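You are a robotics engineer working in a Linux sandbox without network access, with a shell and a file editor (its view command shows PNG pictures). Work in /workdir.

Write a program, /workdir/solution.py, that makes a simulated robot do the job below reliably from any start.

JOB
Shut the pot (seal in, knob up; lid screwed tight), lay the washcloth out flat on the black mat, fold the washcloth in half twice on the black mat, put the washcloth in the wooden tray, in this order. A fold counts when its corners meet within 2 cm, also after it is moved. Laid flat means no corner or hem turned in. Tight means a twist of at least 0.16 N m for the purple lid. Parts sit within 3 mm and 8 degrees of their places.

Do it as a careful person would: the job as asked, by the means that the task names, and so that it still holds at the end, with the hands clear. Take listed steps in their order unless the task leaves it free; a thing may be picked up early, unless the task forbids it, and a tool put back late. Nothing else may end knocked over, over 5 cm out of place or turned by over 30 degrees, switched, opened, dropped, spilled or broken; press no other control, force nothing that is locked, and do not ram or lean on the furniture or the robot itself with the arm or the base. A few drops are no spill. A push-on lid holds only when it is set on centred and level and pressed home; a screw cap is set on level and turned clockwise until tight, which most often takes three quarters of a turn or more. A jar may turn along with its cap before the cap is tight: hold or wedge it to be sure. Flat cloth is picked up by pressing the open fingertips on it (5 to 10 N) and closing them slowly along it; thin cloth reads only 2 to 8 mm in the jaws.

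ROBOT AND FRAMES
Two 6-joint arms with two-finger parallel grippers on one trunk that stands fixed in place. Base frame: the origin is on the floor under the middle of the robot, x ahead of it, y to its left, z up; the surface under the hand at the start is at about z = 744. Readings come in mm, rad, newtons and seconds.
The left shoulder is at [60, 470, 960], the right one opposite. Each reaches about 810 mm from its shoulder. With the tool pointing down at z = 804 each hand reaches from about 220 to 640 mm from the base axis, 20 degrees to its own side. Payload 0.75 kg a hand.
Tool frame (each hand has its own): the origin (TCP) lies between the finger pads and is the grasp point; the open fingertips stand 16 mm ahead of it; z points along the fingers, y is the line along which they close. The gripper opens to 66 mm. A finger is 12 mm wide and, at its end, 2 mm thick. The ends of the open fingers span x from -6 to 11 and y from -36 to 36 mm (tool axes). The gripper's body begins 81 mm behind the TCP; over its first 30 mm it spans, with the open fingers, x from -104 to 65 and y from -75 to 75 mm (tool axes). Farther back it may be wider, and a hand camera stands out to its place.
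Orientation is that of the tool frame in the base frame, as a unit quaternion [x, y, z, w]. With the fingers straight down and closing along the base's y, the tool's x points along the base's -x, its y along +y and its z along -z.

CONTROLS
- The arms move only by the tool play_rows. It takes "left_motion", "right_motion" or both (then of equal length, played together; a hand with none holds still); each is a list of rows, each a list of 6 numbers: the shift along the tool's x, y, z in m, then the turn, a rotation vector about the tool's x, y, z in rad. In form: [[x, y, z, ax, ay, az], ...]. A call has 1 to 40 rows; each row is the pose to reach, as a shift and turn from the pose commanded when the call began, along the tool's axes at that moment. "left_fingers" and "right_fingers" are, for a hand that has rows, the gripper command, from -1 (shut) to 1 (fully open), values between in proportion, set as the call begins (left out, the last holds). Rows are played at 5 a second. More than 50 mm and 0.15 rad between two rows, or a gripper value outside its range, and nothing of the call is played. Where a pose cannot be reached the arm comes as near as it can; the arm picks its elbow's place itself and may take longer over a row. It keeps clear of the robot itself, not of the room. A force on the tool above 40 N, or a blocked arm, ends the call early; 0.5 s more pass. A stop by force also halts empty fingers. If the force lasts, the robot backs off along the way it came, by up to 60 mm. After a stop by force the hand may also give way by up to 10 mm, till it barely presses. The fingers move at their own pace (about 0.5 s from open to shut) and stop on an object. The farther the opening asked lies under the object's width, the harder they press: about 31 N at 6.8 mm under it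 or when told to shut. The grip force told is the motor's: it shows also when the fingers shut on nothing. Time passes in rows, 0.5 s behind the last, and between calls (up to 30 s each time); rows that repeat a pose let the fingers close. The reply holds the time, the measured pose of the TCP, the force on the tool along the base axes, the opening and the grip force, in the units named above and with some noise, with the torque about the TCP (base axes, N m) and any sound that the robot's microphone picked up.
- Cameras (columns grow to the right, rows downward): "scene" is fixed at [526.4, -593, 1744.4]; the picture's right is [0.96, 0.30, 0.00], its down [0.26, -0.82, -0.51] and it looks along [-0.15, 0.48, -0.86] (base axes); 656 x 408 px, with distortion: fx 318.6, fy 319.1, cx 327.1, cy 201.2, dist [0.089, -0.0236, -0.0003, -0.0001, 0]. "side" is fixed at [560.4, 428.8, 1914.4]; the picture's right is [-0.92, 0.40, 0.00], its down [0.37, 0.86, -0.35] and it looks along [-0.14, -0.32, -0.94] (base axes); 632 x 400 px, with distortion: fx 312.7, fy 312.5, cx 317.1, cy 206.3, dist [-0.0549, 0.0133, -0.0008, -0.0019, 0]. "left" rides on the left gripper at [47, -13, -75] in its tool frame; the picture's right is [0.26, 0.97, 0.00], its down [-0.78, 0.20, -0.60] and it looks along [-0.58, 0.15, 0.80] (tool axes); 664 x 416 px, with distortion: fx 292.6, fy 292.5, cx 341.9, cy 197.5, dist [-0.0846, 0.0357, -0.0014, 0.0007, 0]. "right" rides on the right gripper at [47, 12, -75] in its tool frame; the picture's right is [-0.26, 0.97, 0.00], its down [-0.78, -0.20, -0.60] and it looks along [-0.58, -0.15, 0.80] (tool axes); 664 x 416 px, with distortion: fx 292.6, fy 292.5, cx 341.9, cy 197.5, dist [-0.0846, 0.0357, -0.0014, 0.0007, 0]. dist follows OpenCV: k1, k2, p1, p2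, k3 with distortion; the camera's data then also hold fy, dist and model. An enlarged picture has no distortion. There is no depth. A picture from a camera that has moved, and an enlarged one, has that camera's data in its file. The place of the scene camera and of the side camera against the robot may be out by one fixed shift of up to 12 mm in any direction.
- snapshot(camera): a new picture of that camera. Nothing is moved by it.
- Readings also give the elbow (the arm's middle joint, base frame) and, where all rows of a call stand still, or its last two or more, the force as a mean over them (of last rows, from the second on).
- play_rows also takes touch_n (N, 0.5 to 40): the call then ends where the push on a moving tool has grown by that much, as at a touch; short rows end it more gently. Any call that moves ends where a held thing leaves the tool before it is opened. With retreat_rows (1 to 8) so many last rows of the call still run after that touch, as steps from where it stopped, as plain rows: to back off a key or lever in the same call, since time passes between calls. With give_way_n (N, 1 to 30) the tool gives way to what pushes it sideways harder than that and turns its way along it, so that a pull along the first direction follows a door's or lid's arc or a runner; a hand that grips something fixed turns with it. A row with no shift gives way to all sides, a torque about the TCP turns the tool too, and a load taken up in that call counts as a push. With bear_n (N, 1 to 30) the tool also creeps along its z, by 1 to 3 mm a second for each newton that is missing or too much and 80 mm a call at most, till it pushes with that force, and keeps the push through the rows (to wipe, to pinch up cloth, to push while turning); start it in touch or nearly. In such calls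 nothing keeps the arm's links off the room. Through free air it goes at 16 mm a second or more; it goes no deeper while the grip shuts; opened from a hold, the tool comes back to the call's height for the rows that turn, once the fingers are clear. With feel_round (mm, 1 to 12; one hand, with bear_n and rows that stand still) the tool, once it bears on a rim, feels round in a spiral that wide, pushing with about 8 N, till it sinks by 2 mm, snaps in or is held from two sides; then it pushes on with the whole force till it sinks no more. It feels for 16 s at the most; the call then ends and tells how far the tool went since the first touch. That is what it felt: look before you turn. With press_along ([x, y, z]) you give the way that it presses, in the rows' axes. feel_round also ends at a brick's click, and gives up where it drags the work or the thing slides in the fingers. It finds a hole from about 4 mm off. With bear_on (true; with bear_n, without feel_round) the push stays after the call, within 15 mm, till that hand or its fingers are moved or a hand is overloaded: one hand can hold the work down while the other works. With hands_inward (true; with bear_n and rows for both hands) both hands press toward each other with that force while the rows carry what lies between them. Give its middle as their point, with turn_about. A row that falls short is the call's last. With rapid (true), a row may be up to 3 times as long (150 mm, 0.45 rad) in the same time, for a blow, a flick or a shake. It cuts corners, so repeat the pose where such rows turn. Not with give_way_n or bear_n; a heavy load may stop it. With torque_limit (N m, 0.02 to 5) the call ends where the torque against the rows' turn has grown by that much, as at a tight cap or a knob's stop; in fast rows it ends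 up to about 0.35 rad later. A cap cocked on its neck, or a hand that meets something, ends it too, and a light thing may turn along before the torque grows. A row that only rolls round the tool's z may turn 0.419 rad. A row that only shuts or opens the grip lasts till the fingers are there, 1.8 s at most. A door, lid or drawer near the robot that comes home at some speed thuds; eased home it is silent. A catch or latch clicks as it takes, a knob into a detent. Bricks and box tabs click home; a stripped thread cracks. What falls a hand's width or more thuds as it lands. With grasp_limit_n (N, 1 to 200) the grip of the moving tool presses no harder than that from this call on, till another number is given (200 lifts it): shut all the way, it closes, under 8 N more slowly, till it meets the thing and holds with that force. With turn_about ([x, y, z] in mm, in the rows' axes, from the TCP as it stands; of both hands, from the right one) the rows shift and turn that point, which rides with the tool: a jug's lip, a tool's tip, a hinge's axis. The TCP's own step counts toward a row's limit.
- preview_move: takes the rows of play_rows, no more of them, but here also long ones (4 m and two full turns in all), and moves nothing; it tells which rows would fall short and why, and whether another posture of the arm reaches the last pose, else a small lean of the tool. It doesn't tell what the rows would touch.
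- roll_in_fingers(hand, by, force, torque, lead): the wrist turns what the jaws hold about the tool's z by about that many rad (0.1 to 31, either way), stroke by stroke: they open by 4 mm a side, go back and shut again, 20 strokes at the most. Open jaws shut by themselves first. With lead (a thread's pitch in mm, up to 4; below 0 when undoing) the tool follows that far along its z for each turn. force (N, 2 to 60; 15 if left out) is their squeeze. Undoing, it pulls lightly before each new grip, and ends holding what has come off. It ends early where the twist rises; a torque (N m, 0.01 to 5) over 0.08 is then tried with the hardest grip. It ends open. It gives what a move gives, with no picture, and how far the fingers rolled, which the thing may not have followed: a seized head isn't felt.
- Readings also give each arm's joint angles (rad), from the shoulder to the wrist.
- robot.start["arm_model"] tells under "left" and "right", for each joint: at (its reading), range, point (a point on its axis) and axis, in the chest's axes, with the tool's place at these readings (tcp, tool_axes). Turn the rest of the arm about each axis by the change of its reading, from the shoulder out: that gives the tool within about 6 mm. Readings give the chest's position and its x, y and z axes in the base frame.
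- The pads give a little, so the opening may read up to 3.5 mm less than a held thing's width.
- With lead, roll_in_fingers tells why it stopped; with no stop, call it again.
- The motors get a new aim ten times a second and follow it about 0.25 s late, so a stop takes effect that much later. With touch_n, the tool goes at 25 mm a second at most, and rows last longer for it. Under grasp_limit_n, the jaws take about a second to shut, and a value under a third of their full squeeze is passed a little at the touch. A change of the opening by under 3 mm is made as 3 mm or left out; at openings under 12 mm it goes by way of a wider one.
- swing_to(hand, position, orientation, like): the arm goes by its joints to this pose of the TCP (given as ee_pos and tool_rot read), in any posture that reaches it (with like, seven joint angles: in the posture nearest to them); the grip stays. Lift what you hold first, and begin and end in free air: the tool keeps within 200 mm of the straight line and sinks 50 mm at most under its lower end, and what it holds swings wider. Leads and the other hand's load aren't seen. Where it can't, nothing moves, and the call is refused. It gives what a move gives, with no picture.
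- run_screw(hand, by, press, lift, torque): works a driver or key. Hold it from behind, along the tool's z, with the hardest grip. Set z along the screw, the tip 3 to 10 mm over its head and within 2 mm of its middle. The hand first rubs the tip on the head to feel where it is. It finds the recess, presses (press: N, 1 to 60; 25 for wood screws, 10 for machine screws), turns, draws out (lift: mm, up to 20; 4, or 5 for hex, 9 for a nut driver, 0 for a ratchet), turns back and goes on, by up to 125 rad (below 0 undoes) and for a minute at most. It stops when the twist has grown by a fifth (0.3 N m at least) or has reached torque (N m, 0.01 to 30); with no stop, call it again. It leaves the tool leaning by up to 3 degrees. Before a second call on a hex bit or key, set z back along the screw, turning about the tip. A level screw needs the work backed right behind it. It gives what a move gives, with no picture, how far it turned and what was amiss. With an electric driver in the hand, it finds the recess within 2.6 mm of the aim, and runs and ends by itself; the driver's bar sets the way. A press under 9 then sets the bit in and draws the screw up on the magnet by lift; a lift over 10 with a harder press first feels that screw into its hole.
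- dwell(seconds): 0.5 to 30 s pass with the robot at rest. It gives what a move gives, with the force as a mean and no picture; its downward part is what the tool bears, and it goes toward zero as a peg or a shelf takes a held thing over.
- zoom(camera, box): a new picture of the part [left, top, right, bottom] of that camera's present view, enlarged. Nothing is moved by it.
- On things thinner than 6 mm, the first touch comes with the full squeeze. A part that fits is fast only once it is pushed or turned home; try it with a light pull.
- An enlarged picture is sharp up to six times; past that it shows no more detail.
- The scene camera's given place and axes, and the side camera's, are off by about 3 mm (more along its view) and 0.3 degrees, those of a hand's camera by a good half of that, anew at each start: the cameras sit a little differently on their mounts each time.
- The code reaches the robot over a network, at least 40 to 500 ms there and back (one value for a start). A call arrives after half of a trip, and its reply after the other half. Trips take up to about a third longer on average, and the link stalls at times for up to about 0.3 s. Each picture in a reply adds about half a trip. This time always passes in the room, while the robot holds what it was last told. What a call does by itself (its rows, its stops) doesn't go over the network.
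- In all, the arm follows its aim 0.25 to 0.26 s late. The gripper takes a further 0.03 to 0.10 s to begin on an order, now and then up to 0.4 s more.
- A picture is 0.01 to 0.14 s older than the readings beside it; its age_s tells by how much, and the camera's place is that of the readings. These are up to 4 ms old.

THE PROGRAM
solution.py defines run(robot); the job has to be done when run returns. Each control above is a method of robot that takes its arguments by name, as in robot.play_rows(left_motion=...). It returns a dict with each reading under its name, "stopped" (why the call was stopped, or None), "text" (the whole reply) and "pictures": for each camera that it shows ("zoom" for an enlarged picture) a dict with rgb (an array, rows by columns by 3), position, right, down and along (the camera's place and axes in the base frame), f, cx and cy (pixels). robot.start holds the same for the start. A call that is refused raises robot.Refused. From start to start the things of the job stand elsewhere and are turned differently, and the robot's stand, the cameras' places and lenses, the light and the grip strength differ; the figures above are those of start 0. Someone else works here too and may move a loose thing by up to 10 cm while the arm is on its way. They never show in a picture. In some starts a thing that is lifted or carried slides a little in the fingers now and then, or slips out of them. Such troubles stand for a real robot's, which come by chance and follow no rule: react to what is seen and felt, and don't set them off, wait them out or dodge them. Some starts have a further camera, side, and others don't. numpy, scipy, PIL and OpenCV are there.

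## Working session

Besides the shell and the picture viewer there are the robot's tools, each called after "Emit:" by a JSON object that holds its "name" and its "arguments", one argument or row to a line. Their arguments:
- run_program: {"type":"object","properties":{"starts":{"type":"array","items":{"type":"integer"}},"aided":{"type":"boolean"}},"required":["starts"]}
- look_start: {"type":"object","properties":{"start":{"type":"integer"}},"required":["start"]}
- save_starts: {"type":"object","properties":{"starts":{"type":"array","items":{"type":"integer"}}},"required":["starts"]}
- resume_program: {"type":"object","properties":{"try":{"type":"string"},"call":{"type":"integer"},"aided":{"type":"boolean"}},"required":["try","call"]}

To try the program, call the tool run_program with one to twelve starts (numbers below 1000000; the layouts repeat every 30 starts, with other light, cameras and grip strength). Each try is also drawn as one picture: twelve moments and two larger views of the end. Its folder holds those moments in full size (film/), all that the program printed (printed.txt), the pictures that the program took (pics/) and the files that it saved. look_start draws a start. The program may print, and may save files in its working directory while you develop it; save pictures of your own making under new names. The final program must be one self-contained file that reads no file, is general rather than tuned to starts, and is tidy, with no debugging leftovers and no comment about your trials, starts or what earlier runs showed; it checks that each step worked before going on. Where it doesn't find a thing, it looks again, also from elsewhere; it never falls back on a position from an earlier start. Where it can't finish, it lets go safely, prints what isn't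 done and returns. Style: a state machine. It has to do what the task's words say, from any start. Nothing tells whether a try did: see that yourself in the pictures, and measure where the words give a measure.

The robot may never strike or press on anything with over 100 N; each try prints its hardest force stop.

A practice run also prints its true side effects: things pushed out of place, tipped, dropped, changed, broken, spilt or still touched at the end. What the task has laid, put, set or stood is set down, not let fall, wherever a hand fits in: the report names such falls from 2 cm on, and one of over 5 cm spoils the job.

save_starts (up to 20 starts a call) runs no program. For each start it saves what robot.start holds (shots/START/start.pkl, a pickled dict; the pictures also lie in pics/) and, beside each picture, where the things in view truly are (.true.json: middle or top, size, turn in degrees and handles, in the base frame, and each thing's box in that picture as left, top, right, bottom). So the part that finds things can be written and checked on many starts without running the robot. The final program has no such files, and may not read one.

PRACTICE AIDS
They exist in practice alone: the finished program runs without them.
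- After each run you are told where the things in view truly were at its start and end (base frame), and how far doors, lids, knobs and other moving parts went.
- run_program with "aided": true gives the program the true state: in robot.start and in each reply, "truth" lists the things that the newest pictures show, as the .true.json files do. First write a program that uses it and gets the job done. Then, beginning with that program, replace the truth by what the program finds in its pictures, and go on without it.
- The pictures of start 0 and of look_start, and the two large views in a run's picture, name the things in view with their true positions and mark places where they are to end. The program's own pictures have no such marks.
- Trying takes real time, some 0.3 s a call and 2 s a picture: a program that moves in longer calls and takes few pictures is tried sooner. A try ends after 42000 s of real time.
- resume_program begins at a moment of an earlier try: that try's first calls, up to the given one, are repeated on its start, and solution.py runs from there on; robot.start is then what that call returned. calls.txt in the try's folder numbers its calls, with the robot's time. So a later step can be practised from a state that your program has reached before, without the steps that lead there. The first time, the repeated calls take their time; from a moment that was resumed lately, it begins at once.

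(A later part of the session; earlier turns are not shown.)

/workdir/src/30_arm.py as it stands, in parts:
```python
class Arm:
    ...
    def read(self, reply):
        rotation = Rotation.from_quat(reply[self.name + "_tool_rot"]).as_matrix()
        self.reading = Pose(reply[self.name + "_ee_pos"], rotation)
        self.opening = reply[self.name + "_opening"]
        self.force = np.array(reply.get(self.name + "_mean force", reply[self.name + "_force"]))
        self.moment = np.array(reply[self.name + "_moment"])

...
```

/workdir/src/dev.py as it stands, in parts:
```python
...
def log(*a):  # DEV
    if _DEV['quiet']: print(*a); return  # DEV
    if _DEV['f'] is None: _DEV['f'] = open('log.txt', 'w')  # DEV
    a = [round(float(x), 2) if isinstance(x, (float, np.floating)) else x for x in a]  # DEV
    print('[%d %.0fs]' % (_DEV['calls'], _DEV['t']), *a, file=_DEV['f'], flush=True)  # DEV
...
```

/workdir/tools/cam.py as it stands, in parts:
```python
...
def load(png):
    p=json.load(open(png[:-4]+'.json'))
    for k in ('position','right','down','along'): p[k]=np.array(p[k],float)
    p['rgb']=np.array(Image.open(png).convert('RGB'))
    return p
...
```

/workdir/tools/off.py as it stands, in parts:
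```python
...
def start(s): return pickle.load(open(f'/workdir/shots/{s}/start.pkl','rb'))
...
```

Emit:
{"name": "run_program", "arguments": {
  "starts": [52,26,46,55,35,56,82,29,49,31],
  "aided": true
}}

```text
start 52: the program ran to its end; ended at 183 s after 104 calls; force stops 0; side effects: none; picture: runs/179_start52/film.png
truly, at the start (base frame, mm): body butter pot middle [357.0, 288.0, 766.0], turned -29.0 degrees; white seal middle [347.0, 376.0, 746.0], turned 119.0 degrees; purple lid middle [338.0, 474.0, 750.0], turned -165.0 degrees; washcloth middle [580.0, 389.0, 765.0], its own corners [[588.0, 389.0, 741.0], [598.0, 290.0, 750.0], [532.0, 436.0, 741.0], [555.0, 515.0, 741.0]], 24% lying open; black mat top [490.0, 0.0, 744.0], turned -90.0 degrees; cloth tray top [558.0, -396.0, 746.0], turned -100.0 degrees
truly, at the end (base frame, mm): body butter pot middle [403.0, 345.0, 766.0], turned -49.0 degrees; white seal middle [403.0, 345.0, 792.0], turned 97.0 degrees; purple lid middle [403.0, 345.0, 793.0], turned 94.0 degrees; washcloth middle [580.0, 389.0, 765.0], its own corners [[588.0, 389.0, 741.0], [598.0, 290.0, 750.0], [532.0, 436.0, 741.0], [555.0, 515.0, 741.0]], 24% lying open; black mat top [490.0, 0.0, 744.0], turned -90.0 degrees; cloth tray top [558.0, -396.0, 746.0], turned -100.0 degrees; wooden tray middle [558.0, -396.0, 754.0], turned -100.0 degrees

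start 26: the program ran to its end; ended at 175 s after 120 calls; force stops 0; side effects: none; picture: runs/179_start26/film.png
truly, at the start (base frame, mm): body butter pot middle [359.0, 287.0, 766.0], turned 99.0 degrees; white seal middle [375.0, 390.0, 746.0], turned 108.0 degrees; purple lid middle [484.0, 545.0, 750.0], turned 43.0 degrees; washcloth middle [629.0, 344.0, 766.0], its own corners [[626.0, 337.0, 741.0], [658.0, 246.0, 749.0], [556.0, 376.0, 741.0], [622.0, 486.0, 741.0]], 25% lying open; black mat top [540.0, 0.0, 744.0], turned -90.0 degrees; cloth tray top [586.0, -406.0, 746.0], turned -83.0 degrees
truly, at the end (base frame, mm): body butter pot middle [356.0, 289.0, 766.0], turned 84.0 degrees; white seal middle [355.0, 289.0, 792.0], turned 77.0 degrees; purple lid middle [356.0, 289.0, 793.0], turned -108.0 degrees; washcloth middle [629.0, 344.0, 766.0], its own corners [[626.0, 337.0, 741.0], [658.0, 246.0, 749.0], [556.0, 376.0, 741.0], [622.0, 486.0, 741.0]], 25% lying open; black mat top [540.0, 0.0, 744.0], turned -90.0 degrees; cloth tray top [586.0, -406.0, 746.0], turned -83.0 degrees; wooden tray middle [586.0, -406.0, 754.0], turned -83.0 degrees
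press_seal: the seal is not home

start 46: the program ran to its end; ended at 192 s after 120 calls; force stops 1, the hardest at 40 N; side effects: none; picture: runs/179_start46/film.png
truly, at the start (base frame, mm): body butter pot middle [360.0, 265.0, 766.0], turned 18.0 degrees; white seal middle [435.0, 355.0, 746.0], turned 178.0 degrees; purple lid middle [430.0, 463.0, 750.0], turned 1.0 degrees; washcloth middle [623.0, 392.0, 761.0], its own corners [[649.0, 413.0, 741.0], [705.0, 320.0, 741.0], [535.0, 403.0, 742.0], [574.0, 491.0, 743.0]], 27% lying open; black mat top [540.0, 0.0, 744.0], turned -90.0 degrees; cloth tray top [538.0, -396.0, 746.0], turned -96.0 degrees
truly, at the end (base frame, mm): body butter pot middle [354.0, 261.0, 766.0], turned -15.0 degrees; white seal middle [354.0, 262.0, 792.0], turned 126.0 degrees; purple lid middle [354.0, 261.0, 793.0], turned -175.0 degrees; washcloth middle [623.0, 392.0, 761.0], its own corners [[649.0, 413.0, 741.0], [705.0, 320.0, 741.0], [535.0, 403.0, 742.0], [574.0, 491.0, 743.0]], 27% lying open; black mat top [540.0, 0.0, 744.0], turned -90.0 degrees; cloth tray top [538.0, -396.0, 746.0], turned -96.0 degrees; wooden tray middle [538.0, -396.0, 754.0], turned -96.0 degrees

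start 55: the program ran to its end; ended at 263 s after 180 calls; force stops 0; side effects: butter pot on the floor; butter seal on the floor; butter lid on the floor; picture: runs/179_start55/film.png
truly, at the start (base frame, mm): body butter pot middle [305.0, 290.0, 766.0], turned 112.0 degrees; white seal middle [452.0, 281.0, 746.0], turned -134.0 degrees; purple lid middle [493.0, 537.0, 750.0], turned 129.0 degrees; washcloth middle [597.0, 358.0, 758.0], its own corners [[633.0, 369.0, 745.0], [647.0, 263.0, 755.0], [536.0, 333.0, 742.0], [540.0, 493.0, 742.0]], 34% lying open; black mat top [540.0, 0.0, 744.0], turned -90.0 degrees; cloth tray top [560.0, -387.0, 746.0], turned -90.0 degrees
truly, at the end (base frame, mm): body butter pot middle [498.0, -59.0, 27.0], turned -1.0 degrees; white seal middle [499.0, -32.0, 28.0], turned 177.0 degrees; purple lid middle [499.0, -32.0, 27.0], turned -180.0 degrees; washcloth middle [597.0, 358.0, 758.0], its own corners [[633.0, 369.0, 745.0], [647.0, 263.0, 755.0], [536.0, 333.0, 742.0], [540.0, 493.0, 742.0]], 34% lying open; black mat top [540.0, 0.0, 744.0], turned -90.0 degrees; cloth tray top [560.0, -387.0, 746.0], turned -90.0 degrees; wooden tray middle [560.0, -387.0, 754.0], turned -90.0 degrees
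turn_lid: the capped pot was not found within reach
turn_lid: the capped pot was not found within reach
turn_lid: the capped pot was not found within reach

start 35: the program ran to its end; ended at 178 s after 105 calls; force stops 0; side effects: none; picture: runs/179_start35/film.png
truly, at the start (base frame, mm): body butter pot middle [383.0, 323.0, 766.0], turned -111.0 degrees; white seal middle [490.0, 378.0, 746.0], turned 61.0 degrees; purple lid middle [498.0, 569.0, 750.0], turned 11.0 degrees; washcloth middle [660.0, 394.0, 758.0], its own corners [[692.0, 398.0, 742.0], [716.0, 312.0, 741.0], [614.0, 452.0, 741.0], [624.0, 522.0, 741.0]], 30% lying open; black mat top [590.0, 50.0, 744.0], turned -90.0 degrees; cloth tray top [661.0, -351.0, 746.0], turned -107.0 degrees
truly, at the end (base frame, mm): body butter pot middle [379.0, 323.0, 766.0], turned -134.0 degrees; white seal middle [378.0, 323.0, 792.0], turned 24.0 degrees; purple lid middle [379.0, 323.0, 793.0], turned -166.0 degrees; washcloth middle [660.0, 394.0, 758.0], its own corners [[692.0, 398.0, 742.0], [716.0, 312.0, 741.0], [614.0, 452.0, 741.0], [624.0, 522.0, 741.0]], 30% lying open; black mat top [590.0, 50.0, 744.0], turned -90.0 degrees; cloth tray top [661.0, -351.0, 746.0], turned -107.0 degrees

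start 56: the program ran to its end; ended at 166 s after 109 calls; force stops 0; side effects: none; picture: runs/179_start56/film.png
truly, at the start (base frame, mm): body butter pot middle [359.0, 287.0, 766.0], turned 99.0 degrees; white seal middle [375.0, 390.0, 746.0], turned 108.0 degrees; purple lid middle [485.0, 545.0, 750.0], turned 42.0 degrees; washcloth middle [629.0, 344.0, 766.0], its own corners [[626.0, 337.0, 741.0], [658.0, 245.0, 749.0], [556.0, 376.0, 741.0], [622.0, 486.0, 741.0]], 25% lying open; black mat top [540.0, 0.0, 744.0], turned -90.0 degrees; cloth tray top [586.0, -406.0, 746.0], turned -83.0 degrees
truly, at the end (base frame, mm): body butter pot middle [408.0, 286.0, 766.0], turned 83.0 degrees; white seal middle [408.0, 287.0, 792.0], turned 82.0 degrees; purple lid middle [408.0, 286.0, 793.0], turned 20.0 degrees; washcloth middle [629.0, 344.0, 766.0], its own corners [[626.0, 337.0, 741.0], [658.0, 245.0, 749.0], [556.0, 376.0, 741.0], [622.0, 486.0, 741.0]], 25% lying open; black mat top [540.0, 0.0, 744.0], turned -90.0 degrees; cloth tray top [586.0, -406.0, 746.0], turned -83.0 degrees; wooden tray middle [586.0, -406.0, 754.0], turned -83.0 degrees

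start 82: the program ran to its end; ended at 151 s after 103 calls; force stops 0; side effects: none; picture: runs/179_start82/film.png
truly, at the start (base frame, mm): body butter pot middle [357.0, 288.0, 766.0], turned -29.0 degrees; white seal middle [347.0, 376.0, 746.0], turned 119.0 degrees; purple lid middle [338.0, 474.0, 750.0], turned -164.0 degrees; washcloth middle [580.0, 389.0, 765.0], its own corners [[588.0, 390.0, 741.0], [598.0, 290.0, 750.0], [532.0, 437.0, 741.0], [555.0, 515.0, 741.0]], 24% lying open; black mat top [490.0, 0.0, 744.0], turned -90.0 degrees; cloth tray top [558.0, -395.0, 746.0], turned -100.0 degrees
truly, at the end (base frame, mm): body butter pot middle [345.0, 289.0, 766.0], turned -52.0 degrees; white seal middle [345.0, 289.0, 792.0], turned 83.0 degrees; purple lid middle [345.0, 289.0, 793.0], turned 62.0 degrees; washcloth middle [580.0, 389.0, 765.0], its own corners [[588.0, 390.0, 741.0], [598.0, 290.0, 750.0], [532.0, 437.0, 741.0], [555.0, 515.0, 741.0]], 24% lying open; black mat top [490.0, 0.0, 744.0], turned -90.0 degrees; cloth tray top [558.0, -395.0, 746.0], turned -100.0 degrees; wooden tray middle [558.0, -395.0, 754.0], turned -100.0 degrees

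start 29: the program ran to its end; ended at 173 s after 103 calls; force stops 0; side effects: none; picture: runs/179_start29/film.png
truly, at the start (base frame, mm): body butter pot middle [348.0, 278.0, 766.0], turned -176.0 degrees; white seal middle [407.0, 524.0, 746.0], turned 71.0 degrees; purple lid middle [315.0, 374.0, 750.0], turned -179.0 degrees; washcloth middle [579.0, 399.0, 757.0], its own corners [[626.0, 402.0, 742.0], [637.0, 322.0, 741.0], [527.0, 400.0, 741.0], [527.0, 555.0, 743.0]], 34% lying open; black mat top [490.0, 0.0, 744.0], turned -90.0 degrees; cloth tray top [499.0, -372.0, 746.0], turned -86.0 degrees
truly, at the end (base frame, mm): body butter pot middle [343.0, 281.0, 766.0], turned 169.0 degrees; white seal middle [343.0, 281.0, 792.0], turned 14.0 degrees; purple lid middle [343.0, 281.0, 793.0], turned 70.0 degrees; washcloth middle [579.0, 399.0, 757.0], its own corners [[626.0, 402.0, 742.0], [637.0, 322.0, 741.0], [527.0, 400.0, 741.0], [527.0, 555.0, 743.0]], 34% lying open; black mat top [490.0, 0.0, 744.0], turned -90.0 degrees; cloth tray top [499.0, -372.0, 746.0], turned -86.0 degrees; wooden tray middle [499.0, -372.0, 754.0], turned -86.0 degrees

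start 49: the program ran to its end; ended at 175 s after 106 calls; force stops 0; side effects: none; picture: runs/179_start49/film.png
truly, at the start (base frame, mm): body butter pot middle [336.0, 286.0, 766.0], turned 176.0 degrees; white seal middle [451.0, 560.0, 746.0], turned 86.0 degrees; purple lid middle [317.0, 384.0, 750.0], turned -173.0 degrees; washcloth middle [551.0, 314.0, 756.0], its own corners [[587.0, 313.0, 741.0], [618.0, 223.0, 750.0], [498.0, 308.0, 741.0], [502.0, 458.0, 742.0]], 37% lying open; black mat top [490.0, 0.0, 744.0], turned -90.0 degrees; cloth tray top [483.0, -407.0, 746.0], turned -109.0 degrees
truly, at the end (base frame, mm): body butter pot middle [380.0, 257.0, 766.0], turned 149.0 degrees; white seal middle [380.0, 258.0, 792.0], turned 10.0 degrees; purple lid middle [380.0, 257.0, 793.0], turned 47.0 degrees; washcloth middle [551.0, 314.0, 756.0], its own corners [[587.0, 313.0, 741.0], [618.0, 223.0, 750.0], [498.0, 308.0, 741.0], [502.0, 458.0, 742.0]], 37% lying open; black mat top [490.0, 0.0, 744.0], turned -90.0 degrees; cloth tray top [483.0, -407.0, 746.0], turned -109.0 degrees; wooden tray middle [483.0, -407.0, 754.0], turned -109.0 degrees

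start 31: the program ran to its end; ended at 157 s after 107 calls; force stops 0; side effects: none; picture: runs/179_start31/film.png
truly, at the start (base frame, mm): body butter pot middle [446.0, 289.0, 766.0], turned -64.0 degrees; white seal middle [361.0, 307.0, 746.0], turned -175.0 degrees; purple lid middle [412.0, 507.0, 750.0], turned -92.0 degrees; washcloth middle [627.0, 368.0, 763.0], its own corners [[663.0, 378.0, 741.0], [699.0, 279.0, 749.0], [511.0, 372.0, 741.0], [567.0, 476.0, 741.0]], 26% lying open; black mat top [540.0, 0.0, 744.0], turned -90.0 degrees; cloth tray top [532.0, -413.0, 746.0], turned -75.0 degrees
truly, at the end (base frame, mm): body butter pot middle [443.0, 289.0, 766.0], turned -67.0 degrees; white seal middle [442.0, 289.0, 792.0], turned -178.0 degrees; purple lid middle [443.0, 289.0, 793.0], turned 146.0 degrees; washcloth middle [627.0, 368.0, 763.0], its own corners [[663.0, 378.0, 741.0], [699.0, 279.0, 749.0], [511.0, 372.0, 741.0], [567.0, 476.0, 741.0]], 26% lying open; black mat top [540.0, 0.0, 744.0], turned -90.0 degrees; cloth tray top [532.0, -413.0, 746.0], turned -75.0 degrees; wooden tray middle [532.0, -413.0, 754.0], turned -75.0 degrees
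```

```bash
cd /workdir && cat > tools/potsum.sh <<'E'
for d in runs/$1_*; do echo "$(basename $d) $(awk '/STATE insert_seal 1/{f=1} /STATE press_seal/{f=0} f&&/press /' $d/log.txt | sed 's/.*press//' | sed -n '1p;$p' | tr '\n' '|') $(grep -m1 -A2 'STATE press_seal 1' $d/log.txt | grep 'T seal' | sed 's/.*tilt/tilt/') rise $(grep 'knob rise' $d/log.txt | sed 's/.*rise//' | tr '\n' ' ') lid $(grep 'lid rise' $d/log.txt | sed 's/.*rise//' | tr '\n' ' ') strokes $(grep '\] stroke' $d/log.txt | awk '{print $4}' | tr '\n' ' ') $(grep -c TROUBLE $d/log.txt)"; done
E
sh tools/potsum.sh 179
```

```text
179_start26  touch [-2.9  1.6  2.6] [-1.4  0.8 -1.3]| 21.22 [ 3.8 -2.1 16.8] [-1.9  1.9 -3.8]| tilt 1 [786.0, 800.0] rise  3.5  3.97  lid  -0.17  strokes 274.66 181.91  1
179_start29  touch [ 0.6 -0.8  2.7] [-1.4  1.1 -0.9]| 28.46 [ 4.2 -3.2 20.7] [-3.   2.5 -5.5]| tilt 0 [786.0, 798.0] rise  1.69  lid  0.31  strokes 274.65 183.02  0
179_start31  touch [0.7 0.  7.1] [-0.8  0.6  0.6]| 20.05 [ 4.8 -2.4 20.1] [-1.   0.8 -1.4]| tilt 3 [788.0, 804.0] rise  1.04  lid  0.59  strokes 274.6 169.73  0
179_start35  touch [0.1 0.7 2.2] [-0.2  0.  -0.1]| 30.31 [ 3.5 -0.9 19.7] [-2.3  0.9 -6. ]| tilt 0 [786.0, 799.0] rise  2.27  lid  -0.41  strokes 274.15 188.78  0
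179_start46  touch [-2.4  1.4  4.7] [-1.3  0.  -0.4]| 26.87 [ 4.  -3.3 20. ] [-1.9  0.8 -6.1]| tilt 0 [786.0, 798.0] rise  0.52  lid  -0.02  strokes 147.12 275.12 54.28  0
179_start49  touch [-0.7  1.7  5.8] [-1.   0.5 -1.2]| 14.72 [-0.   0.6 21.2] [-0.7  0.4 -0.5]| tilt 1 [790.0, 803.0] rise  1.51  lid  -0.47  strokes 274.69 190.55  0
179_start52  of base, trunk or arm so far': '40 N'}| of base, trunk or arm so far': '40 N'}| tilt 0 [786.0, 798.0] rise  1.82  lid  0.8  strokes 274.51 182.43  0
179_start55  touch [ 0.4 -0.4  3.5] [-0.8  0.9 -0.4]| 27.96 [ 3.2 -3.6 20.4] [-5.   0.6 -3.3]| tilt 5 [785.0, 803.0] rise  3.08  lid  1.13  strokes 274.41 181.35  3
179_start56  touch [0.2 0.3 1.5] [-1.   0.8 -1.4]| 17.88 [ 1.4 -0.4 20.6] [-0.7  1.1 -0.9]| tilt 1 [790.0, 804.0] rise  0.23  lid  -1.12  strokes 274.72 180.96  0
179_start82  touch [ 0.3 -0.1  6.2] [-0.7  0.1 -0.5]| 22.52 [ 1.7 -0.7 21.7] [-1.6  0.9 -5.1]| tilt 0 [786.0, 798.0] rise  0.8  lid  -0.41  strokes 274.15 184.33  0
```

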